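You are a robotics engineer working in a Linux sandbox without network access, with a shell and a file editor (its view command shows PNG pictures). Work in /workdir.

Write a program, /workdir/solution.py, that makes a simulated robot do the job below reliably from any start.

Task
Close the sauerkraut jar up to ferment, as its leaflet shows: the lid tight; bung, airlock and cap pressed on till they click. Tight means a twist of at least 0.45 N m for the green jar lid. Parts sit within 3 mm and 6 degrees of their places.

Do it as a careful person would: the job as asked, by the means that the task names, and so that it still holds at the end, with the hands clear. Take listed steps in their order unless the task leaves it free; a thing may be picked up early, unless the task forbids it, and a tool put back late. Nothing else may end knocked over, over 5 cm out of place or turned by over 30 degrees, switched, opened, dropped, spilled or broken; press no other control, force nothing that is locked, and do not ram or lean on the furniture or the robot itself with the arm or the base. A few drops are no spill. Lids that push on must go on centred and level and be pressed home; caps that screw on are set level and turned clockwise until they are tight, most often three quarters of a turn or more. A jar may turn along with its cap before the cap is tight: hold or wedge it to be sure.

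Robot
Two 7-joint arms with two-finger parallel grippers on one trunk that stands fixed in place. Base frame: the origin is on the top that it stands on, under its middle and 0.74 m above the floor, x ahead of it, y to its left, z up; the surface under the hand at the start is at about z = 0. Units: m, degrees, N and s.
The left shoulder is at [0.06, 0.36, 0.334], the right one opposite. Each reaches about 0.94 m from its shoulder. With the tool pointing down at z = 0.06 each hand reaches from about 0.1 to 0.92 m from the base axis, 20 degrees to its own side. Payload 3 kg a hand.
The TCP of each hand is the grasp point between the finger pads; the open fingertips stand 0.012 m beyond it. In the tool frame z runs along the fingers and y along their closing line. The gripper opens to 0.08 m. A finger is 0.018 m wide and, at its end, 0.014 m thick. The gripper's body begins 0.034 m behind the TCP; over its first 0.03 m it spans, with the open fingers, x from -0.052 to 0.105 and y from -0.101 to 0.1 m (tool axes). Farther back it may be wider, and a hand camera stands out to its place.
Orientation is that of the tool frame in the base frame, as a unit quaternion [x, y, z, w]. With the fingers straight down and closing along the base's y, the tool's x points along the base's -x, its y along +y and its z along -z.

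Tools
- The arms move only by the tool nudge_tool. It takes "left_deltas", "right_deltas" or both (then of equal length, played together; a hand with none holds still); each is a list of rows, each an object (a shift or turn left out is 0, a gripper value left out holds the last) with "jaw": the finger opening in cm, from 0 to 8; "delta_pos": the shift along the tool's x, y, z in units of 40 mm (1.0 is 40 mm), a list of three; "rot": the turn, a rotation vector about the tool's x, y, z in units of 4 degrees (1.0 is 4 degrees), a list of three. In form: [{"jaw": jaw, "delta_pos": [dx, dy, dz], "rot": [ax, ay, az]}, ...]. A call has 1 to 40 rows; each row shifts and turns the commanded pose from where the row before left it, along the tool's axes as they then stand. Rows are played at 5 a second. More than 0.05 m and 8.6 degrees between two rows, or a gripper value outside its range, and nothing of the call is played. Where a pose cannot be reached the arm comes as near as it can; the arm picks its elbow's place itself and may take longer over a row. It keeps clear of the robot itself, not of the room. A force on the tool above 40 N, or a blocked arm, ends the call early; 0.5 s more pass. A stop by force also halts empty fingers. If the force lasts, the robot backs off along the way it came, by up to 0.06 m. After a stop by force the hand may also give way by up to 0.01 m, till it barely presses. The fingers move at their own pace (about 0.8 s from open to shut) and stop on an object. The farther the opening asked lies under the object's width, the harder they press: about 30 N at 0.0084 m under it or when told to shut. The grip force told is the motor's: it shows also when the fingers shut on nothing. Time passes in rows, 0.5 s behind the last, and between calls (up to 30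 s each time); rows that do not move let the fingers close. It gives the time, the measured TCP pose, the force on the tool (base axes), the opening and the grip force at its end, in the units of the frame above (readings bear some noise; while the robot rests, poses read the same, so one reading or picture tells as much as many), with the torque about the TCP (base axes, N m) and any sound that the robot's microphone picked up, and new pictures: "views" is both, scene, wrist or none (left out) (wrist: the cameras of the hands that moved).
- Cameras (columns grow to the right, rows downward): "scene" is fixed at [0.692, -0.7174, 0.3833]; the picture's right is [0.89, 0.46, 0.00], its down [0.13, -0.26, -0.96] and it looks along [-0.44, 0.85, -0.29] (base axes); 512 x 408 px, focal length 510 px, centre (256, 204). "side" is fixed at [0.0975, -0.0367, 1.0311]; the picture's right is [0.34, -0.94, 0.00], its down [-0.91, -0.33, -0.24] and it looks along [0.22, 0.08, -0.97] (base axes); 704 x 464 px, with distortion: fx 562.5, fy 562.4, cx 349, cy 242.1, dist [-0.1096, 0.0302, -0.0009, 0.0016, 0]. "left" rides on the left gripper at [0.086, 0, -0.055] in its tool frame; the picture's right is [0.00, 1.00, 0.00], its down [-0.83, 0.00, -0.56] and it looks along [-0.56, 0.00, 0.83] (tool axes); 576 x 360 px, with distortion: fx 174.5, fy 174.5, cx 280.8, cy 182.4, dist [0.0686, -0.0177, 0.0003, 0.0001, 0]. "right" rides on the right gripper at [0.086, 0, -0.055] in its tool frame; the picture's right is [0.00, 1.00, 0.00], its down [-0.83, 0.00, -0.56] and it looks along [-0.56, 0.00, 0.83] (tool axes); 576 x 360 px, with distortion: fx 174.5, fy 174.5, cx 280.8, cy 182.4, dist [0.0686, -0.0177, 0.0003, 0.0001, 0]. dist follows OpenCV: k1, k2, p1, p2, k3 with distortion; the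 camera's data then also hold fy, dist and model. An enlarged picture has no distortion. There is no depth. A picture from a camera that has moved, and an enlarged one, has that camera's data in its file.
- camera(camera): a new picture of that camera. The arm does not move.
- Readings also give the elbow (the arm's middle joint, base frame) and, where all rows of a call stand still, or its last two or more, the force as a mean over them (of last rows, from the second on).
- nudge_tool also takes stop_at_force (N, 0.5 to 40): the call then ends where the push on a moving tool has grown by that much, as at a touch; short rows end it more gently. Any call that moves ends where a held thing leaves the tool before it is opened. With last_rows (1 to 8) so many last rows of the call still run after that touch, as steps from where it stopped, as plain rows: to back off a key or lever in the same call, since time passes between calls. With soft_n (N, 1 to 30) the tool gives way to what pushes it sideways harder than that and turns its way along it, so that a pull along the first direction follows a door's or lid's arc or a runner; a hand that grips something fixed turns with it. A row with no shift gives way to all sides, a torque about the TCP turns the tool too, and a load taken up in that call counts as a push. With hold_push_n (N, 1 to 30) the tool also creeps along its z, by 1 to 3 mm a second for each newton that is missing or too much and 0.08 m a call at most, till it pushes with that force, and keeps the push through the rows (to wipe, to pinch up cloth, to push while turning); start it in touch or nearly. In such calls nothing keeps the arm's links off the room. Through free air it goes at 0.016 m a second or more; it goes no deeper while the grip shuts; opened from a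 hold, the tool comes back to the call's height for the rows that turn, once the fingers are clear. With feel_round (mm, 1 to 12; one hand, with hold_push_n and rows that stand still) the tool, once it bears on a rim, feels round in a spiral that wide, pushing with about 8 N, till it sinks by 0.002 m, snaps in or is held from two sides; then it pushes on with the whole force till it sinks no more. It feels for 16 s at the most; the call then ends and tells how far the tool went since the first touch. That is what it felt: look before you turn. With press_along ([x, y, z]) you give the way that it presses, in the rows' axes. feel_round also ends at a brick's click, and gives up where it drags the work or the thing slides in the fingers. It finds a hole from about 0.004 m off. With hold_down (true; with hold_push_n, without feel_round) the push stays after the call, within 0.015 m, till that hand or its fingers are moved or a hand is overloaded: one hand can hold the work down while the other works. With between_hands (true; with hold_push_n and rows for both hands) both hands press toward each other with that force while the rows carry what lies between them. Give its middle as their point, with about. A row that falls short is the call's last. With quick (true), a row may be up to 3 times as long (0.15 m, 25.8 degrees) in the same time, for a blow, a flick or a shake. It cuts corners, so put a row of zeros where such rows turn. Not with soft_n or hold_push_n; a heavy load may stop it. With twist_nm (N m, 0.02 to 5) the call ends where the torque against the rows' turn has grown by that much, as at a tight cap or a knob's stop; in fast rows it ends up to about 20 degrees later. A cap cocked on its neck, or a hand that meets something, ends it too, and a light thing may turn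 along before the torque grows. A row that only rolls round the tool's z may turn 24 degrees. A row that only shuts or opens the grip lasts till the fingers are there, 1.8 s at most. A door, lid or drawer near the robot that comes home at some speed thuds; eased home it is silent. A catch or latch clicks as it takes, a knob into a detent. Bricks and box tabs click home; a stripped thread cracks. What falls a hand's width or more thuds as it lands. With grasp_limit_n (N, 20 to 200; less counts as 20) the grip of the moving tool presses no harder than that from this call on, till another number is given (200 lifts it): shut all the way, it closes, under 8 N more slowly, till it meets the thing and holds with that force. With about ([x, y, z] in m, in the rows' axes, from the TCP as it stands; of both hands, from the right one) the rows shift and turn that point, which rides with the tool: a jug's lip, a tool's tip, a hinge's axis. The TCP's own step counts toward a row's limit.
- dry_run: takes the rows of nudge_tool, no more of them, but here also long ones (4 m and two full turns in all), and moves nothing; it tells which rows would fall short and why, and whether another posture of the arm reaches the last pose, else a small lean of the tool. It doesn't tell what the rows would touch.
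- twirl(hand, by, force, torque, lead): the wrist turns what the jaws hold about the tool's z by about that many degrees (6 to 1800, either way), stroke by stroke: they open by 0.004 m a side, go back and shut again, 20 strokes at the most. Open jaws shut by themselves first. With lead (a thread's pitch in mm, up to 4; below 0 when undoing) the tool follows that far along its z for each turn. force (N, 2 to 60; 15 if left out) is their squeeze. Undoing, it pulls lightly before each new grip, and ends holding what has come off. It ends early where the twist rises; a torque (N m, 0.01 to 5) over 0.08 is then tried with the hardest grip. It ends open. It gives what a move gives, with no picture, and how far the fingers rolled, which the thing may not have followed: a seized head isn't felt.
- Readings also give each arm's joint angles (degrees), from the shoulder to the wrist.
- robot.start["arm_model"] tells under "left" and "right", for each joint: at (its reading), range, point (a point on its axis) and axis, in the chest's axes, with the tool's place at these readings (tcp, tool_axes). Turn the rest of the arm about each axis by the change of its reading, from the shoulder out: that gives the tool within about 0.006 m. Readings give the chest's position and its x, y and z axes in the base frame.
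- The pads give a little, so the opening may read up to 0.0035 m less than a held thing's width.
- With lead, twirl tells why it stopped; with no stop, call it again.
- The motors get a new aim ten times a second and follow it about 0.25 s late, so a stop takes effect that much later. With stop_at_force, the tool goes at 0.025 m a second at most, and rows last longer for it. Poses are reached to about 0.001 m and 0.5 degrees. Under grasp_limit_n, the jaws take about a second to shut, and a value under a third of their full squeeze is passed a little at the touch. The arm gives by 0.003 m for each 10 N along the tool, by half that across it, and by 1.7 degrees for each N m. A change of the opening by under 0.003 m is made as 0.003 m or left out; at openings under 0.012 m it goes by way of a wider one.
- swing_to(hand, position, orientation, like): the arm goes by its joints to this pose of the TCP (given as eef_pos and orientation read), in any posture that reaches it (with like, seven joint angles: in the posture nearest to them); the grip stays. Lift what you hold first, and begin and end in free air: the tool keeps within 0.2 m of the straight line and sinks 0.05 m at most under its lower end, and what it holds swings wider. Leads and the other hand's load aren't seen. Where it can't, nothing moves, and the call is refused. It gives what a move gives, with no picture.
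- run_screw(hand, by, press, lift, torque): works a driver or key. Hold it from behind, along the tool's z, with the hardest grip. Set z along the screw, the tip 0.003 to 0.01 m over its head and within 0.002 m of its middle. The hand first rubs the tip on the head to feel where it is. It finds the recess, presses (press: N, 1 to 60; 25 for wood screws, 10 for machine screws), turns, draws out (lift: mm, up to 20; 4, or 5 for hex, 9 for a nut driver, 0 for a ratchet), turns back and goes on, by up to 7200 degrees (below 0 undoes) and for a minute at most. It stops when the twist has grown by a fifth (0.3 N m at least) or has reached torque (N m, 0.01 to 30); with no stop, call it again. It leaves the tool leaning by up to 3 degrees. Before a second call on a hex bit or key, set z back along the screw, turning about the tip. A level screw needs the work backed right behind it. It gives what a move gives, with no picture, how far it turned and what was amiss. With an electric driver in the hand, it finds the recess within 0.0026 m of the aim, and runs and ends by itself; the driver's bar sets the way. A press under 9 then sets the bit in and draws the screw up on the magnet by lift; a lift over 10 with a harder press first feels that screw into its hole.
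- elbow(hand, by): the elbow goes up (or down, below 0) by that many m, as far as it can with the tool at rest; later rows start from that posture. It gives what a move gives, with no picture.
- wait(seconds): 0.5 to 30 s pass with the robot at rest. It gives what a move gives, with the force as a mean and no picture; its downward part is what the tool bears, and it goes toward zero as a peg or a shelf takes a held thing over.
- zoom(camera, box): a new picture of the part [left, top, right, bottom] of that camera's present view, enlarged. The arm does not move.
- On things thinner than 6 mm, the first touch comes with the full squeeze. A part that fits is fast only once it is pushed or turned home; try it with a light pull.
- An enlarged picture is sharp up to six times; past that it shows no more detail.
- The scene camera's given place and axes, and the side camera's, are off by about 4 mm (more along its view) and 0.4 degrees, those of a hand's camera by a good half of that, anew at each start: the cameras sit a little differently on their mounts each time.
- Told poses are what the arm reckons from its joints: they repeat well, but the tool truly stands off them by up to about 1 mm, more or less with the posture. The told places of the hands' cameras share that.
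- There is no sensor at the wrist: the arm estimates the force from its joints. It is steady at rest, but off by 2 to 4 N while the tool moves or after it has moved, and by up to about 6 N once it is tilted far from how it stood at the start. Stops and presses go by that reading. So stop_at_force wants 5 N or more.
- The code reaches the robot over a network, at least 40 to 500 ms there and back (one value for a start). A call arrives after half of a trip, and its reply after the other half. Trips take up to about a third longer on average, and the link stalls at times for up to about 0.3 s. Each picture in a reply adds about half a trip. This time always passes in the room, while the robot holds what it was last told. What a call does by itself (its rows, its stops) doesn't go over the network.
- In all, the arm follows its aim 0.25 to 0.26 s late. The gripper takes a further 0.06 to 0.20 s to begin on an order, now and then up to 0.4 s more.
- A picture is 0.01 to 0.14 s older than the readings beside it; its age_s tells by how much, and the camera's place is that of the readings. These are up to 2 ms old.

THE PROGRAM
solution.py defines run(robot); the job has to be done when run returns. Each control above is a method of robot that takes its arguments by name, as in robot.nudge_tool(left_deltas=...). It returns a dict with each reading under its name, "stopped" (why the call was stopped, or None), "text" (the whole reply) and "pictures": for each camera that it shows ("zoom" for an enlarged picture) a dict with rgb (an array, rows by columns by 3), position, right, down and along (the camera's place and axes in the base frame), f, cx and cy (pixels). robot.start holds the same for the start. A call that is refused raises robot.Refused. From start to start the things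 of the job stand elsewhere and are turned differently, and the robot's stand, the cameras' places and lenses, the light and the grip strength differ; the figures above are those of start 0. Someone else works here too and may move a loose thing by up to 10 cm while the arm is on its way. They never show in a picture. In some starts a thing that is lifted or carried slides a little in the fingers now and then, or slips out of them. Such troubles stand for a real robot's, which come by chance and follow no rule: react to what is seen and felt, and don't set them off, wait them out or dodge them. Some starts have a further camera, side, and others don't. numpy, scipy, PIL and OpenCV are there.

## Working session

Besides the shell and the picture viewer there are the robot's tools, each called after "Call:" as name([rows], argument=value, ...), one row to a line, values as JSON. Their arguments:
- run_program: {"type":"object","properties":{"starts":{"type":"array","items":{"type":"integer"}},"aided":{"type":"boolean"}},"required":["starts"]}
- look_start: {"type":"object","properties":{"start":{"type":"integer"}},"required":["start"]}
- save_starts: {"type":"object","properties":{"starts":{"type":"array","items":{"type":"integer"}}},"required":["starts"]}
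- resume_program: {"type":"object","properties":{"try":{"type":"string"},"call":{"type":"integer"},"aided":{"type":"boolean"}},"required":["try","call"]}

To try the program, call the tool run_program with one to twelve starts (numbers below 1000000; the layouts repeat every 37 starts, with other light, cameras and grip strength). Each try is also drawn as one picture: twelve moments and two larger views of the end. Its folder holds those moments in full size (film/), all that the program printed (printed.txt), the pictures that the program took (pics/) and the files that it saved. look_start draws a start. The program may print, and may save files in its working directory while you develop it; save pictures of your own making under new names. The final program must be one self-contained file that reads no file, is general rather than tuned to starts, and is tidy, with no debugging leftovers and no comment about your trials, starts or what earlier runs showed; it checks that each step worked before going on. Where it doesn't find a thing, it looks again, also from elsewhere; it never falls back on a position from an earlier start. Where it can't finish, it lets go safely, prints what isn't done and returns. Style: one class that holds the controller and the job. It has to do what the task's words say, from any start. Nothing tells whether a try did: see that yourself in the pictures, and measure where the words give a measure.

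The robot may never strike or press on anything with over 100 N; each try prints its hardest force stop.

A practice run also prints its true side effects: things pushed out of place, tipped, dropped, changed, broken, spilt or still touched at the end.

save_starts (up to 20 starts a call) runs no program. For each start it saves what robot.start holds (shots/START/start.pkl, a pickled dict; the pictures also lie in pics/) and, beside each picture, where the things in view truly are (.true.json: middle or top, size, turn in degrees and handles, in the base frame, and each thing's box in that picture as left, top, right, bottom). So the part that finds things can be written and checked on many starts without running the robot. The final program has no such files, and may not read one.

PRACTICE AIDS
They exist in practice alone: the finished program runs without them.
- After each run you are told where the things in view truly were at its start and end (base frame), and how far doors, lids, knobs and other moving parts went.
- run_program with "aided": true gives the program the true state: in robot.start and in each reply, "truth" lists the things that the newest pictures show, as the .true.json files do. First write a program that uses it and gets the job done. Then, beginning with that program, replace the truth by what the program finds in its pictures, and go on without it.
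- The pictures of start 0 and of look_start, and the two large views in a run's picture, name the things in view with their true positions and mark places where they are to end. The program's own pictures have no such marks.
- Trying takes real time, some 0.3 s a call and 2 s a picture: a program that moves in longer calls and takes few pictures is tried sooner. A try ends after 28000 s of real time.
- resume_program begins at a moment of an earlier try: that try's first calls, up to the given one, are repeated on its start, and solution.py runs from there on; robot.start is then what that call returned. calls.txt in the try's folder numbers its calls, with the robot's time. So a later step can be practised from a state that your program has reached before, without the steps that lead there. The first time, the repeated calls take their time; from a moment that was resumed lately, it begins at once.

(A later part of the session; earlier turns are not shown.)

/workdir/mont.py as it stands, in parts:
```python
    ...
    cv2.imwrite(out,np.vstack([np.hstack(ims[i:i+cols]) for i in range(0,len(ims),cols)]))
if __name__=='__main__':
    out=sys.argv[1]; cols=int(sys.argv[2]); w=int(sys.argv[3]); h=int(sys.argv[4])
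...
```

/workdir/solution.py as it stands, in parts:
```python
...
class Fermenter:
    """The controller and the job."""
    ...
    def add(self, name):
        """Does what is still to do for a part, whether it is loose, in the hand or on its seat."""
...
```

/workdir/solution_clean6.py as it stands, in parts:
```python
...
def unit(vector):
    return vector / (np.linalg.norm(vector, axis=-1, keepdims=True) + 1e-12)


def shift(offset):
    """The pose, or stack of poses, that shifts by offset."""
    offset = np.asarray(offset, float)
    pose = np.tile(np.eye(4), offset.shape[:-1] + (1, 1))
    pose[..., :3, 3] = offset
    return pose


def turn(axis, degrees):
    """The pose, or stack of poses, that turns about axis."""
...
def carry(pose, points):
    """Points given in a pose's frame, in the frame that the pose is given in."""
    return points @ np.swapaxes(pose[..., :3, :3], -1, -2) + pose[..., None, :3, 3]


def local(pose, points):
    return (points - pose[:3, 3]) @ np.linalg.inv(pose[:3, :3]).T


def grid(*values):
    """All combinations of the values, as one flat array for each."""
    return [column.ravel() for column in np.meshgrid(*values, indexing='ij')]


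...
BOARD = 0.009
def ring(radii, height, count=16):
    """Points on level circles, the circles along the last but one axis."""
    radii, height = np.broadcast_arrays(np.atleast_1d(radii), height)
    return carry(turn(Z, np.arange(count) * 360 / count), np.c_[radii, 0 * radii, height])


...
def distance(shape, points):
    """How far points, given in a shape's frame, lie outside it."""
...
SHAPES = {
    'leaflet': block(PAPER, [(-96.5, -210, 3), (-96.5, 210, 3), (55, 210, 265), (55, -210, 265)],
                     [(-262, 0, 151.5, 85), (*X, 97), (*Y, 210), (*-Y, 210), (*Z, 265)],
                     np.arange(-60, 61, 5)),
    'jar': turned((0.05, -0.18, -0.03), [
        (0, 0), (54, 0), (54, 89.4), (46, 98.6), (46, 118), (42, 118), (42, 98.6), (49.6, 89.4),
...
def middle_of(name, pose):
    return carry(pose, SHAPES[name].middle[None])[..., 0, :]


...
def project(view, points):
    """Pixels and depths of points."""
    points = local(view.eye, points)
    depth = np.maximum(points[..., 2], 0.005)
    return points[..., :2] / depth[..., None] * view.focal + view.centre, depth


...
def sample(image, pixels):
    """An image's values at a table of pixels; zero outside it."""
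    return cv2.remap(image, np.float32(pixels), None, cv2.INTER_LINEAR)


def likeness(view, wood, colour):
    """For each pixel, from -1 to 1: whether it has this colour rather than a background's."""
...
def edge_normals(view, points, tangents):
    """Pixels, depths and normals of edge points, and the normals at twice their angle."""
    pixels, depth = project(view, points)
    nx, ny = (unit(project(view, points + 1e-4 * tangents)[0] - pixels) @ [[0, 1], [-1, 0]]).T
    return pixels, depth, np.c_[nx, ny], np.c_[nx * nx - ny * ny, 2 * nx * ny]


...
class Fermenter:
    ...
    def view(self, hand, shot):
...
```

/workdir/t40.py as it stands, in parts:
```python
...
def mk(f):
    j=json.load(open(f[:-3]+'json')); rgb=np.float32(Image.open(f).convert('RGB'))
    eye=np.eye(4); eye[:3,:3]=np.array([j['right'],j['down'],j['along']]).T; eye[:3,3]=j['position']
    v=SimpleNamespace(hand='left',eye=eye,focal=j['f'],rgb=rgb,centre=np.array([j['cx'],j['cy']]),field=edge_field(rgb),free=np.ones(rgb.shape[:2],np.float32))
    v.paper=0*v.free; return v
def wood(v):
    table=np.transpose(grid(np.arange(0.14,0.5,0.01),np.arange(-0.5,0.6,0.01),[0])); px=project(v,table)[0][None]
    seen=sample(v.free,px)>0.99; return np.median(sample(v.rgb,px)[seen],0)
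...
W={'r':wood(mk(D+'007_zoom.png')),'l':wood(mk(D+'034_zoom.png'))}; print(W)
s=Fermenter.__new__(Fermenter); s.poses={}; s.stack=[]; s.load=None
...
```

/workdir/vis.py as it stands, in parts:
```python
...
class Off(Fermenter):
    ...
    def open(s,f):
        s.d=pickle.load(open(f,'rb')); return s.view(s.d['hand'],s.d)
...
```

View /workdir/m.png

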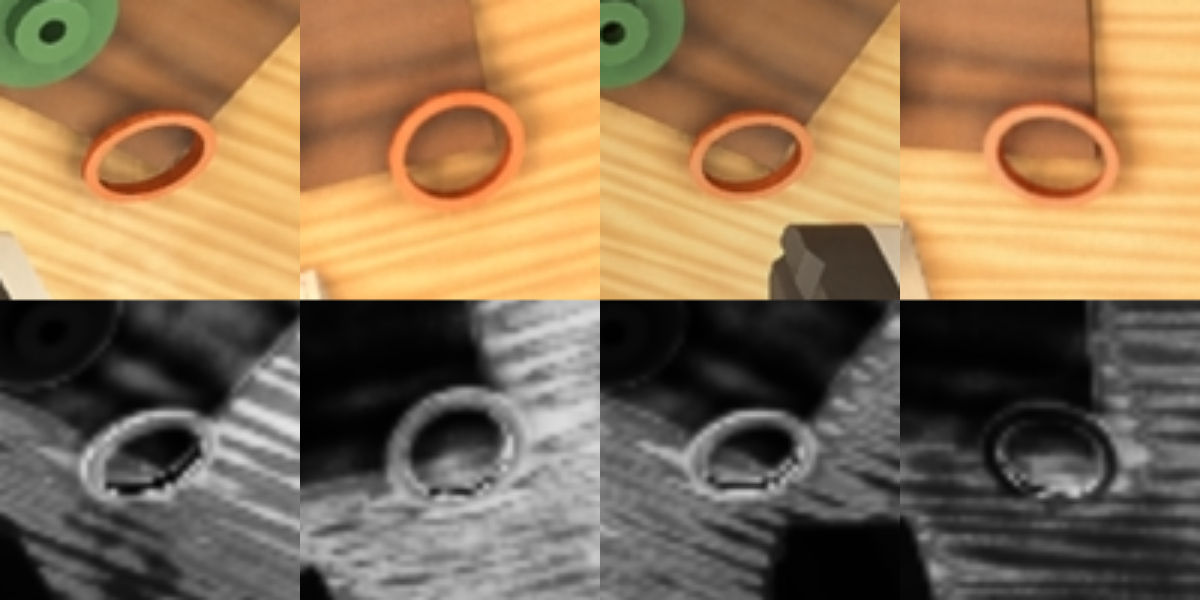

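```bash
cd /workdir && cat src/g_job.py
```

```text
    # ----- Taking a part -----

    def seat(self, name, above=0):
        step = STEPS[name]
        return self.poses[step.host] @ shift(Z * (step.seat + above))

    def off_seat(self, name):
        """How far a part is beside its seat and above it, and how much it leans."""
        pose = np.linalg.inv(self.seat(name)) @ self.placed()[name]
        return np.hypot(*pose[:2, 3]), pose[2, 3], angle_between(pose[:3, 2], Z)

    def stack_top(self):
        return max(self.poses[name][2, 3] + SHAPES[name].height for name in self.stack)

    def clear_height(self, name):
        """How far over its seat a part just clears the jar and all that is on it."""
        return self.stack_top() + 0.004 - self.seat(name)[2, 3]

    def ways_to_hold(self, name, pose, grips, opening):
        """The tool poses of grips all round a part's axis, and what their lack of room costs."""
        heading = np.degrees(np.arctan2(pose[1, 2], pose[0, 2]))
        frame = shift(pose[:3, 3]) @ turn(Z, heading) @ turn(Y, angle_between(pose[:3, 2], Z))
        tools = frame @ SPINS @ grips[:, None]
        spheres = hand_spheres(opening)
        room = (tools[..., 2, :3] @ spheres[:, :3].T + tools[..., 2, 3:] - spheres[:, 3]).min(-1)
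        free = (room > 0) & (tools[..., 2, 2] < 0.1)
        room[~free] = -1
        room[free] = self.hand_room(tools[free], opening, (name,))
        return tools, np.where(room > 0.0003, 0.002 / (np.abs(room) + 0.001), np.inf)

    def grip_options(self, name, pose, goal):
        """For each hold, tilt and hand, the grip that has most room at a pose and at a goal."""
        reach = {hand: 16 * np.sum((pose[:3, 3] - SHOULDER[hand]) ** 2) for hand in HANDS}
        for width, grips, tilts, costs in grips_on(name):
            puts, put_costs = self.ways_to_hold(name, goal, grips, width + 0.005)
            put_costs = np.maximum(put_costs, self.ways_to_hold(name, goal, grips, width)[1])
            for play, extra in ((0.012, 0), (0.005, 0.7)):
                opening = min(width + play, 0.08)
                takes, take_costs = self.ways_to_hold(name, pose, grips, opening)
                totals = costs + extra + take_costs.min(1) + put_costs.min(1) / 3
                for tilt in np.unique(tilts[np.isfinite(totals)]):
                    best = np.where(tilts == tilt, totals, np.inf).argmin()
                    for hand in HANDS:
                        yield SimpleNamespace(
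                            hand=hand, width=width, opening=opening,
                            rank=totals[best] + reach[hand], cost=costs[best] + extra + reach[hand],
                            takes=takes[best], take_costs=take_costs[best],
                            puts=puts[best], put_costs=put_costs[best] / 3)

    def choose_grip(self, name, pose, goal, rise):
        """The best grip with which a hand can take a part and bring it down to a goal, or None."""
        choices = []
        for grip in sorted(self.grip_options(name, pose, goal), key=lambda option: option.rank):
            if len(choices) == 8 or any(choice.cost < grip.rank + 2 for choice in choices):
                break
            ways_in = np.stack([shift(0.07 * way_out(grip.takes)) @ grip.takes, grip.takes], 1)
            ways_down = shift([Z * rise, Z * 0]) @ grip.puts[:, None]
            try:
                taking, spin, grip.joints = self.best_posture(
                    grip.hand, ways_in, grip.take_costs, PARKED)
                putting, _, _ = self.best_posture(grip.hand, ways_down, grip.put_costs, PARKED)
            except self.Trouble:
                continue
            grip.cost += taking + putting
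            grip.pose = np.linalg.inv(pose) @ grip.takes[spin]
            choices.append(grip)
        return min(choices, key=lambda choice: choice.cost, default=None)

    def seating_grip(self, name, pose):
        loose = STEPS[name].loose
        return self.choose_grip(name, pose, self.seat(name, loose),
                                self.clear_height(name) + 0.025 - loose)

    def take(self, name, grip, tries):
        """Looks at a part once more, grips it and lifts it, for so many tries at its seat."""
        hand = grip.hand
        self.park(OTHER[hand])
        if self.hand_room(arm_frames(hand, grip.joints)[0, 7], 0.08) < 0.012:
            self.set_jaws(hand, grip.opening)
        self.swing(hand, grip.joints)
        pose = self.look_at(hand, name, [self.poses[name]], (3, 3, 2, 3, 3, 3))
        if pose is None:
            raise self.Trouble(f'the {name} is not where it was')
        self.note(name, pose)
        tool = pose @ grip.pose
        if self.hand_room(tool, grip.opening, (name,)) < -0.002:
            raise self.Trouble(f'there is no room for the fingers at the {name}')
        self.set_jaws(hand, grip.opening)
        self.glide(hand, shift(0.035 * way_out(tool)) @ tool, 0.004, stop_at_force=7)
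        if self.glide(hand, tool, 0.004, stop_at_force=7):
            self.glide(hand, tool, 0.002, stop_at_force=7)
        if np.linalg.norm(self.tool(hand)[:3, 3] - tool[:3, 3]) > 0.003:
            raise self.Trouble(f'the fingers met something on their way to the {name}')
        self.set_jaws(hand, 0, STEPS[name].grip)
        if not self.holds(hand, grip.width):
            self.set_jaws(hand, grip.opening)
            raise self.Trouble(f'the fingers did not close on the {name}')
        self.hand = hand
        self.load = SimpleNamespace(hand=hand, name=name, pose=np.linalg.inv(grip.pose),
                                    width=grip.width, tries_left=tries, sag=STEPS[name].sag)
        del self.poses[name]
        self.lift(hand, 0.07)

    def free_rests(self, name):
        """Poses at which a part can be let go just over open table, to stand or to lie.

        One that stands on its head need only be turned till it falls onto its side, and the seal
        till it falls flat."""
        shape, now = SHAPES[name], self.placed()[name]
        x, y = grid(np.arange(0.3, 0.53, 0.02), np.arange(-0.42, 0.47, 0.02))
        spots = np.c_[x, y, 0 * x + BOARD / 2]
        room = np.min([distance(SHAPES[other], local(pose, spots))
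                       for other, pose in self.poses.items() if other != name], 0)
        merits = np.minimum(room, 0.11) - np.linalg.norm(spots - now[:3, 3], axis=1) / 8
        merits[room < shape.reach + 0.01] = -np.inf
        ways = list(SPINS[::3] @ turn(Y, 70 if name == 'seal' else 105 if now[2, 2] < -0.9 else 90))
        ways += [np.eye(4)] * int(shape.rests[0][0] < 1)
        for _ in range(3):
            spot = spots[merits.argmax()]
            if np.isfinite(merits.max()):
                for pose in shift(spot) @ ways @ shift(-shape.middle):
                    yield shift(Z * (DROP - underside(name, pose))) @ pose
            merits[np.linalg.norm(spots - spot, axis=1) < 0.09] = -np.inf

    def lay_anew(self, name):
        """Lays a part elsewhere, so that it can be gripped the way that its seat needs."""
        plans = []
        for rest in self.free_rests(name):
            first = self.choose_grip(name, self.poses[name], rest, 0.05)
            second = first and self.seating_grip(name, shift(Z * -DROP) @ rest)
            if second:
                plans.append((first.cost + second.cost, first, rest))
        if not plans:
            return self.drag(name)
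        plans.sort(key=lambda plan: plan[0])
        self.take(name, plans[0][1], 0)
        self.put_down([rest for _, _, rest in plans])

    def drag(self, name):
        """Draws a part out to where a grip gets at it, with the shut fingertips on its top."""
        shape, pose = SHAPES[name], self.poses[name]
        if self.choose_grip(name, pose, pose, 0.05):
            raise self.Trouble(f'the {name} cannot be brought to its seat')
        moves = shift(np.vstack(ring([0.02, 0.04], 0, 8)))
        grips = [self.choose_grip(name, move @ pose, move @ pose, 0.05) for move in moves]
        if not any(grips):
            raise self.Trouble(f'the {name} cannot be gripped as it lies')
        best = np.argmin([grip.cost if grip else np.inf for grip in grips])
        hand, way = grips[best].hand, unit(moves[best, :3, 3])
        top = middle_of(name, pose) - 0.011 * way
        top[2] = carry(pose, ring(*shape.profile.T))[..., 2].max() + 0.012
        tools = shift(top) @ np.vstack(SPINS @ POINTING_DOWN @ turn(Y, [0, 15, -15])[:, None])
        room = self.hand_room(tools, 0, (name,))
        costs = np.where(room > 0.002, 0.01 / np.abs(room) + 90 * (1 + tools[:, 2, 2]), np.inf)
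        self.park(OTHER[hand])
        self.set_jaws(hand, 0.004)
        _, index, joints = self.best_posture(hand, shift([Z * 0.05, Z * 0]) @ tools[:, None], costs)
        self.swing(hand, joints)
        self.glide(hand, shift(Z * 0.006) @ tools[index], 0.004, stop_at_force=7)
        self.glide(hand, shift(Z * -0.006) @ tools[index], 0.001, stop_at_force=5)
        self.glide(hand, shift(0.036 * way - 0.0015 * Z) @ self.tool(hand), 0.002, stop_at_force=15)
        self.poses[name] = shift(0.025 * way) @ pose
        self.glide(hand, shift(Z * 0.006) @ self.tool(hand), 0.001)
        self.lift(hand, 0.05)
        self.set_jaws(hand, 0.08)

    def pick(self, name):
        for _ in range(4):
            self.inspect(name)
            grip = self.seating_grip(name, self.poses[name])
            if grip:
                if grip.pose[2, 0] > BLIND:
                    self.hover(grip.hand)
                    self.check_host(grip.hand, STEPS[name].host)
                return self.take(name, grip, 3)
            self.lay_anew(name)
        raise self.Trouble(f'the {name} does not stay as it is laid')

    # ----- Putting it on -----

    def holding(self, goal):
        """The tool pose, turned as little as can be, that puts the load's axis on a goal's."""
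        tool = self.tool(self.load.hand)
        held = tool @ self.load.pose
        return shift(goal[:3, 3]) @ swivel(held[:3, 2], goal[:3, 2]) @ shift(-held[:3, 3]) @ tool

    def carry_over(self, goal, rise):
        """Brings the load to that far above a goal, in a posture from which it can go down.

        One that may swing down in the fingers travels higher, and is looked at before it sinks."""
        hand, name, sag = self.load.hand, self.load.name, self.load.sag
        grip, opening = np.linalg.inv(self.load.pose), self.load.width + 0.005
        tools, costs = self.ways_to_hold(name, shift(Z * 0.004) @ goal, grip[None], opening)
        tracks = shift([Z * (rise + sag - 0.004), Z * -0.004]) @ tools[0, :, None]
        self.swing(hand, self.best_posture(hand, tracks, costs[0])[2])
        if sag:
            self.check_load()
            self.glide(hand, shift(Z * -sag) @ self.tool(hand), 0.005, stop_at_force=7)

    def check_load(self):
        """Measures how the part sits between the fingers; it may have slid or swung in them."""
        hand, name = self.load.hand, self.load.name
        tool = self.tool(hand)
        squash = (self.opening(hand) + 0.0013) / self.load.width if name == 'bung' else 1
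        frame = tool @ np.diag([1, squash, 1, 1])
        drop, swing = grid(np.arange(0, 0.018, 0.0035), (0, -12, 12))
        slides = shift(np.outer(drop, -tool[2, :3] * [1, 0, 1])) @ turn(Y, swing)
        pose = self.look_at(hand, name, frame @ slides @ self.load.pose, (3, 1, 3, 2, 8, 2), 0.5)
        if pose is None:
            if self.load.sag:
                self.note_hanging()
            raise self.Trouble(f'the {name} does not sit right in the fingers')
        self.load.pose = (np.linalg.inv(tool) @ pose @ np.linalg.inv(frame @ self.load.pose)
                          @ tool @ self.load.pose)

    def note_hanging(self):
        """Takes the load to have swung down about the fingertips, so that it is laid down next."""
        tips, swing = Z * 0.012, 90 * np.sign(self.load.pose[1, 3])
        self.load.pose = shift(tips) @ turn(X, swing) @ shift(-tips) @ self.load.pose
        self.load.sag = self.load.tries_left = 0

    def check_host(self, hand, host):
        """Measures the thing that a part goes on; looks for the jar if it has been moved."""
        lean = 2 if host == 'body' else 0.3
        pose = self.look_at(hand, host, [self.poses[host]], (5, 5, 1.5, lean, lean, lean))
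        if pose is None:
            self.shunned[hand].append(self.joints(hand))
            self.find_again([other for other in self.stack if SHAPES[other].radius > 0.03][-1])
            raise self.Trouble('the jar is not where it was')
        self.note(host, pose)

    def set_on(self, name):
        """Lines the load up over its seat, lowers it and lets it go.

        A push fit is lowered till it rests on its seat. Any other part is let go a hair above,
        since a bump would make what lies in the jar slide."""
        hand, step, clear = self.load.hand, STEPS[name], self.clear_height(name)
        lowest = -0.004 if step.press_jaws else step.loose + 0.0018
        self.carry_over(self.seat(name, step.loose), clear + 0.025 - step.loose)
        for offset in [0 * X, 0 * X, *ring(0.0013, 0, 4)[:, 0]]:
            self.check_load()
            if np.linalg.inv(self.load.pose)[2, 0] < BLIND + 0.1:
                self.check_host(hand, step.host)
            for _ in range(2):
                if self.glide(hand, self.holding(shift(offset) @ self.seat(name, clear)), 0.004,
                              stop_at_force=7) and self.off_seat(name)[1] > clear + 0.002:
                    raise self.Trouble(f'the {name} met something over the jar')
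            touched = self.glide(hand, self.holding(shift(offset) @ self.seat(name, lowest)),
                                 0.0018, stop_at_force=6)
            if step.press_jaws and not touched:
                raise self.Trouble(f'the {name} finds no seat')
            if not touched or self.off_seat(name)[1] < step.loose + 0.0028:
                self.stack.append(name)
                return self.let_go()
            self.glide(hand, self.holding(self.seat(name, clear + 0.025)), 0.006)
        raise self.Trouble(f'the {name} does not go down to its seat')

    def put_down(self, rests=None):
        """Lays the load on the table, at the first of the rests that the arm can bring it to."""
        hand, name = self.load.hand, self.load.name
        held = self.placed()[name]
        for rest in rests or sorted(self.free_rests(name),
                                    key=lambda rest: angle_between(rest[:3, 2], held[:3, 2])):
            try:
                self.carry_over(rest, 0.05)
            except self.Trouble:
                if not self.load or self.reading['stopped']:
                    raise
                continue
            tool = self.holding(rest)
            depth = min(DROP + 0.002, self.hand_room(tool, self.load.width + 0.007) - 0.001)
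            self.glide(hand, shift(Z * -depth) @ tool, 0.002, stop_at_force=6)
            self.let_go()
            self.poses[name][2, 3] -= underside(name, self.poses[name])
            return
        raise self.Trouble(f'there is no place to lay the {name} down')

    def let_go(self):
        hand, name = self.load.hand, self.load.name
        self.poses[name], width = self.placed()[name], self.load.width
        self.load = None
        self.set_jaws(hand, width + 0.007)
        self.lift(hand, 0.06)
        self.set_jaws(hand, 0.08)

    # ----- Pressing it home -----

    def upright(self, hand, point):
        """The tool pose at a point, pointing down and rolled as it is now."""
        tool = self.tool(hand)
        return shift(point) @ swivel(tool[:3, 2], -Z) @ shift(-tool[:3, 3]) @ tool

    def posture_over(self, hand, point):
        """A posture, with the hand pointing down, from which it can come down to a point."""
        tracks = shift([point + Z * 0.055, point]) @ (SPINS @ POINTING_DOWN)[:, None]
        return self.best_posture(hand, tracks, np.zeros(len(tracks)))[2]

    def hover(self, hand):
        """Brings a hand, pointing down, over the jar and all that is on it."""
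        top, tool = np.array([*self.poses['jar'][:2, 3], self.stack_top()]), self.tool(hand)
        if tool[2, 2] < -0.99 and np.linalg.norm(tool[:3, 3] - top - Z * 0.055) < 0.05:
            self.glide(hand, self.upright(hand, top + Z * 0.055))
        else:
            self.park(OTHER[hand])
            self.swing(hand, self.posture_over(hand, top))

    def seen_on_seat(self, hand, name):
        """Measures a part on the jar and its host, if need be from several sides."""
        self.hover(hand)
        roll = 60 * np.sign(self.roll_left(hand).sum())
        base = 'lid' if 'bung' in self.stack else 'jar'
        for _ in range(3):
            self.check_host(hand, STEPS[name].host if name == 'bell' else base)
            guesses = [self.seat(name, above) for above in (0, STEPS[name].loose)]
            slack = (4, 4, 0.5, 4, 4, 4) if name == 'bell' else (3, 3, 3, 4, 4, 4)
            pose = self.look_at(hand, name, guesses + [self.poses[name]], slack)
            if pose is not None:
                self.poses[name] = pose
                return True
            self.roll(hand, roll)
        return False

    def sits_well(self, hand, name):
        """Whether a part that has been set on is where it has to be, or can be pressed there."""
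        if not self.seen_on_seat(hand, name):
            return False
        beside, above, lean = self.off_seat(name)
        if name == 'bell':
            return above < 0.005
        if STEPS[name].press_jaws:
            return beside < 0.004 and lean < 15 and above < STEPS[name].loose + 0.004
        if name == 'lid':
            return beside < 0.0025 and lean < 6 and above < 0.01
        return beside < 0.012 and lean < 5 and above < 0.003

    def press(self, hand, name):
        """Presses a part home with both fingertips on its top."""
        top = top_of(name, self.poses[name]) + 0.012 * Z
        self.set_jaws(hand, STEPS[name].press_jaws)
        self.glide(hand, self.upright(hand, top + 0.004 * Z), 0.008, stop_at_force=8)
        self.glide(hand, self.upright(hand, top - 0.003 * Z), 0.001)
        self.bear_on(hand, 27 if name == 'seal' else 35)
        foot = self.tool(hand)[2, 3] - 0.012 - SHAPES[name].height
        self.lift_off(hand)
        if not self.clicked and (name != 'seal' or foot > self.seat(name)[2, 3] + 0.002):
            raise self.Trouble(f'the {name} does not go home')

    def shove(self, hand, name, middle, off):
        """Shoves a part in the jar to the middle by closing the fingers loosely round it."""
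        width, (x, y, _) = STEPS[name].holds[0, 1], off @ self.tool(hand)[:3, :3]
        roll, (back, ahead) = np.degrees(np.arctan2(y, x)) % 180 - 90, self.roll_left(hand)
        self.roll(hand, roll + 180 * (roll < back) - 180 * (roll > ahead))
        self.set_jaws(hand, width + 0.005 + 2 * max(np.linalg.norm(off), 0.003))
        for height in (0.025, 0.003, 0.003):
            self.glide(hand, self.upright(hand, middle + height * Z), 0.004, stop_at_force=7)
        self.set_jaws(hand, width + 0.0004)
        self.set_jaws(hand, width + 0.008)

    def draw_bell(self, hand, middle, off):
        """Draws the bell toward the middle of the tube that it hangs on, with one fingertip."""
        off = off * min(1, 0.004 / np.linalg.norm(off))
        fingertip = self.tool(hand)[:3, :3] @ [0, self.opening(hand) / 2 + 0.007, 0.012]
        touch = middle + off / 2 - fingertip
        self.glide(hand, self.upright(hand, touch + 0.03 * Z))
        self.glide(hand, self.upright(hand, touch + 0.014 * Z), 0.004, stop_at_force=7)
        self.glide(hand, self.upright(hand, touch - 0.002 * Z), 0.0012, stop_at_force=5)
        if self.tool(hand)[2, 3] < touch[2] + 0.003:
            self.glide(hand, shift(Z * -0.001) @ self.tool(hand))
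            self.glide(hand, shift(-off) @ self.tool(hand), 0.001)
        self.glide(hand, shift(Z * 0.015) @ self.tool(hand), 0.002)

    def centre(self, hand, name):
        """Brings a part that lies loose on its seat to the middle."""
        for limit in np.linspace(0.0018 if name == 'bell' else 0.0012, 0.0026, 5):
            middle = top_of(name, self.seat(name))
            off = (top_of(name, self.poses[name]) - middle) * [1, 1, 0]
            if np.linalg.norm(off) < limit:
                return
            if name == 'bell':
                self.draw_bell(hand, middle, off)
            else:
                self.shove(hand, name, middle, off)
            self.lift(hand, 0.04)
            self.set_jaws(hand, 0.08)
            if not self.seen_on_seat(hand, name):
                break
        raise self.Trouble(f'the {name} does not stay in the middle')

    # ----- The lid -----

    def roll(self, hand, degrees, lead=0):
        """Rolls the tool about its z, going down by lead a turn; tells how far it rolled."""
        halfway, count = self.tool(hand) @ turn(Z, degrees / 2), int(abs(degrees) / 12) + 1
        step = degrees / count
        row = {'rot': [0, 0, step / 4], 'delta_pos': [0, 0, lead * step / 360 / 0.04]}
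        self.play(hand, [row] * count)
        return degrees / 2 + turn_of(np.linalg.inv(halfway) @ self.tool(hand))[2]

    def roll_left(self, hand):
        """How far the wrist can still turn counter-clockwise and clockwise."""
        return np.sort((ROLL_RANGE - self.joints(hand)[6]) * JOINT_SIGN[hand][6])

    def over_lid(self, hand):
        """Brings the open fingers over the lid, with the wrist turned back for a stroke.

        The arm takes up a fresh posture each time, since the elbow wanders as the wrist rolls."""
        touch, stroke = self.poses['lid'][:3, 3] + LID_TOUCH * Z, self.thread_left + 90
        joints = self.posture_over(hand, touch + 0.005 * Z)
        joints[6] = np.clip(EASY_POSTURE[6] - JOINT_SIGN[hand][6] * stroke / 2, *ROLL_RANGE)
        self.swing(hand, joints)
        self.set_jaws(hand, LID_JAWS)
        self.glide(hand, self.upright(hand, touch + 0.025 * Z))

    def idle_twist(self, hand):
        """The twist that the arm reads in this posture as it rolls with nothing in its hand."""
        twists = []
        for _ in range(8):
            self.roll(hand, 0.8)
            twists.append(self.twist(hand))
        return np.mean(twists[2:])

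    def bear_on_lid(self, hand, push):
        """Stands both fingertips on the lid, near its rim, and pushes down to turn it by friction.

        Shutting them on its knob would jolt the jar and make what lies in it slide. The push
        also keeps the jar from rocking, and from turning along on the table."""
        touch = self.poses['lid'][:3, 3] + LID_TOUCH * Z
        self.glide(hand, self.upright(hand, touch + 0.003 * Z), 0.004, stop_at_force=7)
        self.glide(hand, self.upright(hand, touch), 0.001, stop_at_force=9)
        self.bear_on(hand, push)
        if abs(self.tool(hand)[2, 3] - touch[2]) > 0.005:
            raise self.Trouble('the fingertips do not stand on the lid')

    def leave_lid(self, hand):
        """Takes the hand off the lid and looks how high it stands."""
        self.poses['lid'] = self.seat('lid', PITCH * self.thread_left / 360)
        self.lift_off(hand)
        if not self.seen_on_seat(hand, 'lid'):
            raise self.Trouble('the lid is not on the jar')
        return self.off_seat('lid')[1]

    def run_down(self, hand, push):
        """Turns the lid down its thread as far as the wrist goes, giving way between rolls.

        Where it may drag on the seal, small steps under the full push keep the jar still."""
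        self.bear_on_lid(hand, push if self.thread_left < SEAL_DRAG else 0.6 * push)
        for _ in range(50):
            stroke = min(self.thread_left, self.roll_left(hand)[1], 35)
            if stroke < 4:
                return
            if self.thread_left < SEAL_DRAG:
                self.thread_left -= 6
                stopped = self.lean_on(hand, push, 6)
            else:
                self.thread_left -= self.roll(hand, stroke, PITCH)
                stopped = self.reading['stopped'] or self.lean_on(hand, 0.6 * push)
            if stopped:
                return

    def twist_tight(self, hand, push):
        """Turns the lid on in small steps; tells whether the twist is enough.

        Single readings of the twist are rough, so the fewer there are, the more their mean has
        to pass what is needed."""
        idle, twists = self.idle_twist(hand), []
        self.bear_on_lid(hand, push)
        for _ in range(40):
            if self.roll_left(hand)[1] < -4 or self.lean_on(hand, push, 0.8 if twists else 2):
                break
            twists.append(self.twist(hand) - idle)
            if np.mean(twists[-3:]) < TIGHT / 2:
                twists = []
            if any(np.mean(twists[-count:]) > TIGHT + 0.3 / np.sqrt(count)
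                   for count in range(3, len(twists) + 1)):
                return True
            if len(twists) == 16:
                return np.mean(twists[4:]) > TIGHT
        return False

    def screw_on(self, hand):
        for push in np.linspace(24, 29, 8):
            self.over_lid(hand)
            tight = False
            if self.thread_left > 10:
                self.run_down(hand, push)
            else:
                tight = self.twist_tight(hand, push)
            height = self.leave_lid(hand)
            if tight and height < 0.002:
                return
            self.thread_left = np.clip(self.thread_left, *np.maximum(
                (height + np.array([-0.002, 0.003])) / PITCH * 360, 0))
        raise self.Trouble('the lid does not get tight')

    # ----- The job -----

    def add(self, name):
        """Does what is still to do for a part, whether it is loose, in the hand or on its seat."""
        if name not in self.stack:
            if self.load and not self.load.tries_left:
                self.put_down()
            if not self.load:
                self.pick(name)
            self.load.tries_left -= 1
            self.clicked, self.thread_left = False, THREAD
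            self.set_on(name)
        if not self.sits_well(self.hand, name) and not self.clicked and self.thread_left >= THREAD:
            self.stack.remove(name)
            raise self.Trouble(f'the {name} does not sit right')
        if name == 'lid':
            self.screw_on(self.hand)
        elif STEPS[name].press_jaws:
            self.press(self.hand, name)
        else:
            self.centre(self.hand, name)
        self.poses[name] = shift(self.seat(name)[:3, 3])

    def back_off(self):
        """After a mishap: lets go of all but the load, and lifts the hands clear."""
        for hand in HANDS:
            empty = not self.load or self.load.hand != hand
            self.shunned[hand].append(self.joints(hand))
            if empty and self.reading[f'{hand}_grip_force'] > 3:
                self.set_jaws(hand, self.opening(hand) + 0.008)
            if self.travel_room(hand, self.joints(hand)).min() < 0.015:
                self.lift(hand, 0.07)
            if empty and self.opening(hand) < 0.075:
                self.set_jaws(hand, 0.08)

    def persist(self, tries, action, *arguments):
        """Tries an action several times; gives None once it has worked, else what went wrong."""
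        self.shunned, mishap = {hand: [] for hand in HANDS}, None
        for _ in range(tries):
            try:
                if mishap:
                    self.back_off()
                return action(*arguments)
            except (self.Trouble, self.robot.Refused, ValueError, cv2.error) as trouble:
                mishap = trouble
        return mishap

    def withdraw(self):
        """Lays down what is still held and takes both hands away."""
        if self.load:
            self.put_down()
        for hand in HANDS:
            self.park(hand)

    def run(self):
        to_do = list(STEPS)
        mishap = self.persist(2, self.survey)
        while to_do and not mishap:
            mishap = self.persist(12, self.add, to_do[0])
            to_do = to_do[not mishap:]
        if mishap:
            print(f'Not done: {", ".join(to_do)}; {mishap}.')
            self.persist(2, self.back_off)
        if self.persist(4, self.withdraw):
            print('The hands could not be taken away.')


def run(robot):
    Fermenter(robot).run()
```

```bash
cd /workdir && ls runs | wc -l; ls -d runs/*/ | tail -5; ls runs/*/v001.pkl | wc -l; du -sh runs; nproc; df -h . | tail -1
```

```text
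390
runs/154_start260/
runs/154_start261/
runs/154_start262/
runs/154_start263/
runs/154_start264/
168
13G	runs
2
/dev/vda        252G   15G   67G  18% /
```

```bash
cd /workdir && cat > t41.py <<'E'
exec(open('t40.py').read().split("ims=[]")[0])
def scores(s,view,name,middle,radius,level):
    shape = SHAPES[name]
    x, y, yaw = grid(*[np.arange(-radius, radius, shape.spacing)] * 2, shape.yaws)
    near = np.hypot(x, y) < radius
    poses = shift(np.c_[x + middle[0], y + middle[1], 0 * x + level][near]) @ turn(Z, yaw[near])
    like, scores = likeness(view, s.wood[view.hand], shape.colour), 0
    corner = np.array(like.shape[::-1]) - 1
    for points, sign in ((shape.within, 1), (shape.around, -1)):
        pixels = np.clip(project(view, carry(poses, points))[0], 0, corner)
        values = np.where(view.free > 0, like, -0.6)[tuple(pixels.astype(int).T[::-1])]
        scores = scores + sign * values.mean(0) / 2
    return poses,scores
for n,h in (('007','r'),('034','l'),('049','r'),('060','l')):
    v=mk(D+n+'_zoom.png'); s.wood={'left':W[h]}
    poses,sc=scores(s,v,'seal',np.array([0.4,0.25,0]),0.3,0)
    out=[]
    for _ in range(6):
        b=sc.argmax(); out.append((np.int32(poses[b,:2,3]*1000).tolist(),round(float(sc[b]),2))); sc[np.linalg.norm(poses[:,:3,3]-poses[b,:3,3],axis=1)<0.046]=-1
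    print(n,out)
E
python t41.py
```

```text
{'r': array([239.46, 185.94, 111.88], dtype=float32), 'l': array([252.89, 186.26, 106.89], dtype=float32)}
007 [([400, -25], 0.23), ([478, 328], 0.22), ([169, 175], 0.21), ([310, 445], 0.21), ([184, 268], 0.18), ([484, -25], 0.17)]
034 [([397, -40], 0.31), ([481, -19], 0.16), ([481, 70], 0.16), ([178, 343], 0.16), ([475, 325], 0.15), ([400, 406], 0.14)]
049 [([478, 325], 0.25), ([184, 316], 0.22), ([187, 364], 0.19), ([487, 64], 0.19), ([139, 256], 0.18), ([403, -28], 0.18)]
060 [([394, -34], 0.22), ([400, 58], 0.16), ([463, 340], 0.13), ([256, 70], 0.13), ([589, 247], 0.12), ([457, 49], 0.11)]
```

```bash
cd /workdir && cat > t42.py <<'E'
import glob,pickle,sys,os,time,random
exec(open('solution.py').read())
NAMES={'jar':'sauerkraut jar','guard':'cabbage guard','weight':'stoneware weight','seal':'jar seal','lid':'green jar lid','bung':'rubber bung','body':'airlock body','bell':'airlock bell','cap':'airlock cap'}
np.set_printoptions(precision=2,suppress=True,linewidth=200)
def load(f):
    d=pickle.load(open(f,'rb')); s=Fermenter.__new__(Fermenter); s.__dict__.update(d['state'])
    s.tool=lambda h:d['tool']; s.opening=lambda h:d['opening']
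    return s,d
seen=set(); out=[]
for r in sorted(glob.glob('runs/*_start*/v001.pkl'),key=lambda f:-int(f.split('/')[1].split('_')[0])):
    D=os.path.dirname(r); st=int(D.split('start')[1])
    if st in seen: continue
    sn=sorted(glob.glob(D+'/s*_add_guard.pkl'))
    if not sn: continue
    seen.add(st); S=pickle.load(open(sn[0],'rb'))
    w=[]
    for f in sorted(glob.glob(D+'/v0[0-5]*.pkl')):
        d=pickle.load(open(f,'rb'))
        if d['state']['stack']: break
        if 'name' not in d and d['f']<400 and d['tool'][2,3]>0.3: w.append(f)
    out.append((st,sn[0],w)); print(st,len(w),{h:v.astype(int) for h,v in S['wood'].items()})
pickle.dump(out,open('wide.pkl','wb'))
E
python t42.py | head -120
```

```text
142 4 {'right': array([188, 148,  90]), 'left': array([187, 142,  84])}
138 4 {'right': array([234, 175, 104]), 'left': array([212, 165, 100])}
195 4 {'right': array([164, 119,  70]), 'left': array([114,  85,  52])}
141 7 {'right': array([209, 157,  94]), 'left': array([229, 176, 102])}
140 4 {'right': array([185, 141,  80]), 'left': array([162, 121,  68])}
137 6 {'left': array([206, 158,  93]), 'right': array([209, 158,  94])}
139 4 {'right': array([202, 160, 100]), 'left': array([185, 137,  80])}
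1 4 {'right': array([195, 144,  82]), 'left': array([156, 116,  65])}
47 4 {'right': array([205, 157,  94]), 'left': array([167, 130,  80])}
10 4 {'right': array([162, 122,  72]), 'left': array([177, 127,  74])}
72 4 {'right': array([190, 142,  82]), 'left': array([197, 150,  88])}
163 4 {'right': array([189, 146,  82]), 'left': array([195, 149,  85])}
62 4 {'right': array([146, 109,  59]), 'left': array([155, 113,  64])}
12 4 {'right': array([193, 142,  81]), 'left': array([170, 128,  72])}
68 4 {'right': array([198, 154,  98]), 'left': array([205, 160, 101])}
66 4 {'right': array([198, 149,  82]), 'left': array([187, 141,  77])}
58 4 {'right': array([183, 139,  81]), 'left': array([155, 121,  72])}
64 5 {'right': array([232, 179, 107]), 'left': array([249, 185, 105])}
60 4 {'right': array([235, 182, 107]), 'left': array([219, 170, 106])}
73 4 {'right': array([239, 188, 116]), 'left': array([183, 147,  91])}
70 5 {'right': array([204, 151,  88]), 'left': array([205, 151,  89])}
11 4 {'right': array([196, 151,  88]), 'left': array([170, 130,  73])}
5 4 {'right': array([138, 105,  64]), 'left': array([170, 126,  74])}
161 4 {'right': array([178, 132,  77]), 'left': array([168, 122,  70])}
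17 4 {'right': array([211, 161,  91]), 'left': array([225, 169,  98])}
134 4 {'right': array([164, 127,  78]), 'left': array([142, 108,  66])}
129 5 {'right': array([213, 163,  96]), 'left': array([170, 131,  76])}
169 4 {'right': array([175, 127,  71]), 'left': array([212, 163,  93])}
22 5 {'right': array([182, 136,  78]), 'left': array([169, 130,  74])}
130 12 {'right': array([250, 197, 118]), 'left': array([230, 180, 106])}
26 4 {'right': array([196, 147,  86]), 'left': array([177, 131,  74])}
42 5 {'right': array([241, 183, 111]), 'left': array([172, 133,  80])}
15 4 {'right': array([155, 114,  63]), 'left': array([156, 115,  64])}
55 4 {'right': array([207, 163,  98]), 'left': array([200, 148,  83])}
56 4 {'right': array([218, 157,  89]), 'left': array([193, 154,  90])}
110 5 {'right': array([159, 125,  75]), 'left': array([183, 145,  88])}
57 7 {'right': array([237, 188, 116]), 'left': array([239, 196, 126])}
104 4 {'right': array([196, 146,  87]), 'left': array([203, 146,  87])}
103 4 {'right': array([178, 133,  78]), 'left': array([174, 130,  78])}
18 4 {'right': array([168, 127,  70]), 'left': array([169, 130,  73])}
24 4 {'right': array([203, 150,  87]), 'left': array([173, 133,  76])}
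107 5 {'right': array([202, 149,  88]), 'left': array([196, 153,  95])}
49 4 {'right': array([171, 129,  75]), 'left': array([150, 116,  69])}
38 4 {'right': array([190, 146,  84]), 'left': array([174, 130,  72])}
40 4 {'right': array([183, 138,  79]), 'left': array([167, 128,  76])}
52 4 {'right': array([169, 125,  72]), 'left': array([178, 132,  75])}
41 4 {'right': array([156, 124,  73]), 'left': array([153, 115,  65])}
46 4 {'right': array([235, 178, 105]), 'left': array([201, 153,  91])}
43 4 {'right': array([185, 138,  80]), 'left': array([161, 122,  71])}
51 4 {'right': array([193, 144,  86]), 'left': array([169, 124,  73])}
54 4 {'right': array([228, 175, 101]), 'left': array([192, 152,  90])}
2 4 {'right': array([231, 168,  98]), 'left': array([160, 121,  71])}
21 4 {'right': array([197, 147,  86]), 'left': array([212, 162,  97])}
13 4 {'right': array([166, 119,  68]), 'left': array([181, 136,  79])}
31 4 {'right': array([194, 138,  81]), 'left': array([163, 119,  70])}
8 5 {'right': array([181, 135,  78]), 'left': array([165, 127,  71])}
16 5 {'right': array([223, 162,  92]), 'left': array([179, 130,  73])}
7 4 {'right': array([176, 131,  78]), 'left': array([166, 126,  72])}
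28 4 {'right': array([221, 174, 107]), 'left': array([223, 173, 104])}
0 4 {'right': array([216, 160,  94]), 'left': array([192, 145,  86])}
33 5 {'right': array([187, 147,  85]), 'left': array([144, 109,  57])}
35 4 {'right': array([176, 132,  77]), 'left': array([156, 113,  64])}
34 4 {'right': array([196, 144,  85]), 'left': array([170, 123,  69])}
29 4 {'right': array([144, 107,  61]), 'left': array([167, 130,  73])}
36 4 {'right': array([171, 127,  74]), 'left': array([170, 125,  74])}
30 4 {'right': array([204, 152,  87]), 'left': array([189, 141,  81])}
27 4 {'right': array([169, 129,  66]), 'left': array([210, 158,  92])}
32 4 {'right': array([200, 152,  90]), 'left': array([188, 140,  82])}
25 4 {'right': array([202, 156,  91]), 'left': array([198, 153,  91])}
14 4 {'right': array([181, 135,  81]), 'left': array([177, 132,  77])}
23 4 {'right': array([216, 158,  92]), 'left': array([166, 126,  75])}
19 4 {'right': array([179, 139,  80]), 'left': array([167, 133,  76])}
20 4 {'right': array([179, 148,  90]), 'left': array([163, 133,  82])}
```

```bash
cd /workdir && cat > t43.py <<'E'
exec(open('t42.py').read().split("seen=set()")[0])
def outline(view,shape,poses,r,z):
    lines = view.field / (np.linalg.norm(view.field, axis=-1, keepdims=True) + 1)*view.free[...,None]
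    rim=ring(r,z)[:,0]
    pts=carry(poses,rim).reshape(-1,3); tan=np.tile(unit(np.cross(Z,rim)),(len(poses),1))
    px,_,_,dbl=edge_normals(view,pts,tan)
    return (sample(lines,px.reshape(len(poses),-1,2))*dbl.reshape(len(poses),-1,2)).sum(-1).mean(1)
def ev(s,view,name,true,spot):
    shape = SHAPES[name]; radius=0.3; level=0
    x, y, yaw = grid(*[np.arange(-radius, radius, shape.spacing)] * 2, shape.yaws)
    near = np.hypot(x, y) < radius
    poses = shift(np.c_[x + spot[0], y + spot[1], 0 * x + level][near]) @ turn(Z, yaw[near])
    like, col = likeness(view, s.wood[view.hand], shape.colour), 0
    corner = np.array(like.shape[::-1]) - 1
    for points, sign in ((shape.within, 1), (shape.around, -1)):
        pixels = np.clip(project(view, carry(poses, points))[0], 0, corner)
        values = np.where(view.free > 0, like, -0.6)[tuple(pixels.astype(int).T[::-1])]
        col = col + sign * values.mean(0) / 2
    zr=shape.profile[shape.profile[:,0]==shape.radius,1].max()
    edge=outline(view,shape,poses,shape.radius,zr+BOARD/2)
    middles = middle_of(name, poses); probes = middles * [1, 1, 0] + Z * (level + BOARD * 1.2); bad=np.zeros(len(poses),bool)
    for other, place in s.poses.items():
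        if other != name: bad|=distance(SHAPES[other], local(place, probes)) < -0.002
    res=[]
    for sc in (col.copy(),edge.copy(),col+edge/2):
        sc[bad]=-1; r=(9,0)
        for k in range(8):
            b=sc.argmax()
            if np.linalg.norm((middles[b]-true)[:2])<0.015+shape.reach/5: r=(k,sc[b]); break
            sc[np.linalg.norm(middles-middles[b],axis=1)<shape.reach]=-1
        res+=r
    return res
if __name__=='__main__':
  R={}
  for st,sn,w in pickle.load(open('wide.pkl','rb'))[int(sys.argv[1])::2]:
    S=pickle.load(open(sn,'rb'))
    for f in w:
        s,d=load(f)
        if d['f']>300: continue
        s.poses=S['poses']; s.wood=S['wood']; v=s.view(d['hand'],d)
        e=v.eye; spot=e[:3,3]-e[:3,2]*e[2,3]/e[2,2]-0.06*X
        for name in NAMES:
            t=middle_of(name,s.poses[name]); px=project(v,t[None])[0][None]
            if np.linalg.norm((t-spot)[:2])>0.27 or sample(v.free,px)[0,0]<1: continue
            R.setdefault(name,[]).append([st]+ev(s,v,name,t,spot))
  pickle.dump(R,open('r43_%s.pkl'%sys.argv[1],'wb'))
E
(timeout 560 python t43.py 0 & timeout 560 python t43.py 1; wait) 2>&1 | tail; python - <<'E'
import pickle,numpy as np
A,B=[pickle.load(open('/workdir/r43_%d.pkl'%i,'rb')) for i in (0,1)]
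for k in A:
    r=np.array(A[k]+B[k]); print(k,len(r),'colour>.25 & top4 %.2f'%np.mean((r[:,1]<4)&(r[:,2]>.25)),'colour top4 %.2f'%np.mean(r[:,1]<4),'edge top1/4 %.2f %.2f'%(np.mean(r[:,3]<1),np.mean(r[:,3]<4)),'sum top1/4 %.2f %.2f'%(np.mean(r[:,5]<1),np.mean(r[:,5]<4)), 'low col',np.round(np.sort(r[:,2])[:6],2))
E
```

```text
jar 144 colour>.25 & top4 1.00 colour top4 1.00 edge top1/4 0.79 1.00 sum top1/4 1.00 1.00 low col [0.44 0.57 0.58 0.58 0.58 0.59]
bung 90 colour>.25 & top4 1.00 colour top4 1.00 edge top1/4 0.29 0.94 sum top1/4 1.00 1.00 low col [0.43 0.44 0.44 0.53 0.53 0.56]
body 84 colour>.25 & top4 1.00 colour top4 1.00 edge top1/4 0.00 0.01 sum top1/4 0.93 0.98 low col [0.68 0.74 0.76 0.86 0.87 0.88]
bell 92 colour>.25 & top4 0.99 colour top4 1.00 edge top1/4 0.34 0.58 sum top1/4 0.99 1.00 low col [0.23 0.32 0.45 0.51 0.54 0.55]
cap 83 colour>.25 & top4 1.00 colour top4 1.00 edge top1/4 0.25 1.00 sum top1/4 1.00 1.00 low col [0.63 0.74 0.75 0.76 0.76 0.77]
guard 74 colour>.25 & top4 1.00 colour top4 1.00 edge top1/4 0.65 1.00 sum top1/4 0.99 1.00 low col [0.79 0.91 0.92 0.92 0.92 0.92]
weight 85 colour>.25 & top4 1.00 colour top4 1.00 edge top1/4 0.86 1.00 sum top1/4 1.00 1.00 low col [0.73 0.86 0.87 0.87 0.87 0.89]
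seal 82 colour>.25 & top4 0.95 colour top4 0.98 edge top1/4 0.98 1.00 sum top1/4 1.00 1.00 low col [0.   0.16 0.22 0.23 0.26 0.3 ]
lid 100 colour>.25 & top4 0.98 colour top4 0.98 edge top1/4 0.98 0.98 sum top1/4 0.98 0.98 low col [0.   0.   0.32 0.74 0.75 0.76]
```

```bash
cd /workdir && python - <<'E'
import pickle,numpy as np
A,B=[pickle.load(open('/workdir/r43_%d.pkl'%i,'rb')) for i in (0,1)]
r=np.array(A['seal']+B['seal']); np.set_printoptions(precision=2,suppress=True,linewidth=200)
print(r[np.argsort(r[:,2])][:12]); print(r[np.argsort(r[:,4])][:12])
r=np.array(A['lid']+B['lid']);print(r[np.argsort(r[:,2])][:4])
E
cat > t44.py <<'E'
exec(open('t41.py').read().split("for n,h in")[0])
exec("def outline"+open('t43.py').read().split("def outline")[1].split("def ev")[0])
for n,h in (('007','r'),('034','l'),('049','r'),('060','l')):
    v=mk(D+n+'_zoom.png'); s.wood={'left':W[h]}
    poses,col=scores(s,v,'seal',np.array([0.4,0.25,0]),0.3,0); e=outline(v,SHAPES['seal'],poses,0.0459,0.0165)
    for sc in (e.copy(),col+e/2):
      out=[]
      for _ in range(5):
        b=sc.argmax(); out.append((np.int32(poses[b,:2,3]*1000).tolist(),round(float(sc[b]),2))); sc[np.linalg.norm(poses[:,:3,3]-poses[b,:3,3],axis=1)<0.046]=-1
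      print(n,out)
E
python t44.py
```

```text
[[130.     9.     0.     0.     0.97   0.     0.61]
 [130.     5.     0.16   0.     0.93   0.     0.57]
 [130.     0.     0.22   0.     0.95   0.     0.69]
 [ 57.     0.     0.23   0.     0.94   0.     0.67]
 [ 57.     1.     0.26   0.     0.95   0.     0.7 ]
 [141.     0.     0.3    0.     0.91   0.     0.69]
 [ 42.     0.     0.4    0.     0.97   0.     0.83]
 [137.     0.     0.44   1.     0.83   0.     0.76]
 [ 16.     0.     0.49   0.     0.87   0.     0.83]
 [130.     0.     0.5    0.     0.97   0.     0.97]
 [ 64.     0.     0.52   0.     0.98   0.     1.01]
 [ 68.     0.     0.54   0.     0.99   0.     1.02]]
[[ 22.     0.     0.66   1.     0.8    0.     1.02]
 [137.     0.     0.44   1.     0.83   0.     0.76]
 [ 16.     0.     0.49   0.     0.87   0.     0.83]
 [110.     0.     0.68   0.     0.91   0.     1.1 ]
 [141.     0.     0.3    0.     0.91   0.     0.69]
 [ 66.     0.     0.69   0.     0.92   0.     1.09]
 [ 73.     0.     0.69   0.     0.92   0.     1.07]
 [  8.     0.     0.72   0.     0.92   0.     1.07]
 [ 72.     0.     0.6    0.     0.92   0.     1.04]
 [104.     0.     0.54   0.     0.93   0.     0.92]
 [ 35.     0.     0.74   0.     0.93   0.     1.17]
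 [ 29.     0.     0.75   0.     0.93   0.     1.13]]
[[57.    9.    0.    9.    0.    9.    0.  ]
 [57.    9.    0.    4.    0.42  7.    0.18]
 [57.    0.    0.32  0.    0.76  0.    0.69]
 [27.    0.    0.74  0.    0.97  0.    1.23]]
{'r': array([239.46, 185.94, 111.88], dtype=float32), 'l': array([252.89, 186.26, 106.89], dtype=float32)}
007 [([403, 178], 0.9), ([415, 1], 0.85), ([469, 313], 0.77), ([277, 352], 0.61), ([247, 193], 0.6)]
007 [([478, 325], 0.52), ([397, -22], 0.43), ([403, 178], 0.43), ([379, 391], 0.3), ([427, 13], 0.29)]
034 [([397, 163], 0.83), ([472, 325], 0.83), ([268, 367], 0.76), ([241, 208], 0.47), ([586, 16], 0.45)]
034 [([475, 325], 0.54), ([394, 166], 0.43), ([394, -37], 0.42), ([406, 73], 0.32), ([343, 415], 0.29)]
049 [([403, 172], 0.89), ([433, -37], 0.82), ([472, 319], 0.76), ([274, 355], 0.68), ([244, 190], 0.56)]
049 [([478, 325], 0.57), ([403, 172], 0.43), ([403, -31], 0.4), ([409, 52], 0.37), ([361, 64], 0.3)]
060 [([472, 322], 0.85), ([400, 157], 0.85), ([271, 367], 0.83), ([241, 208], 0.73), ([376, -7], 0.5)]
060 [([463, 322], 0.45), ([397, 157], 0.43), ([268, 370], 0.39), ([241, 208], 0.34), ([394, -37], 0.33)]
```

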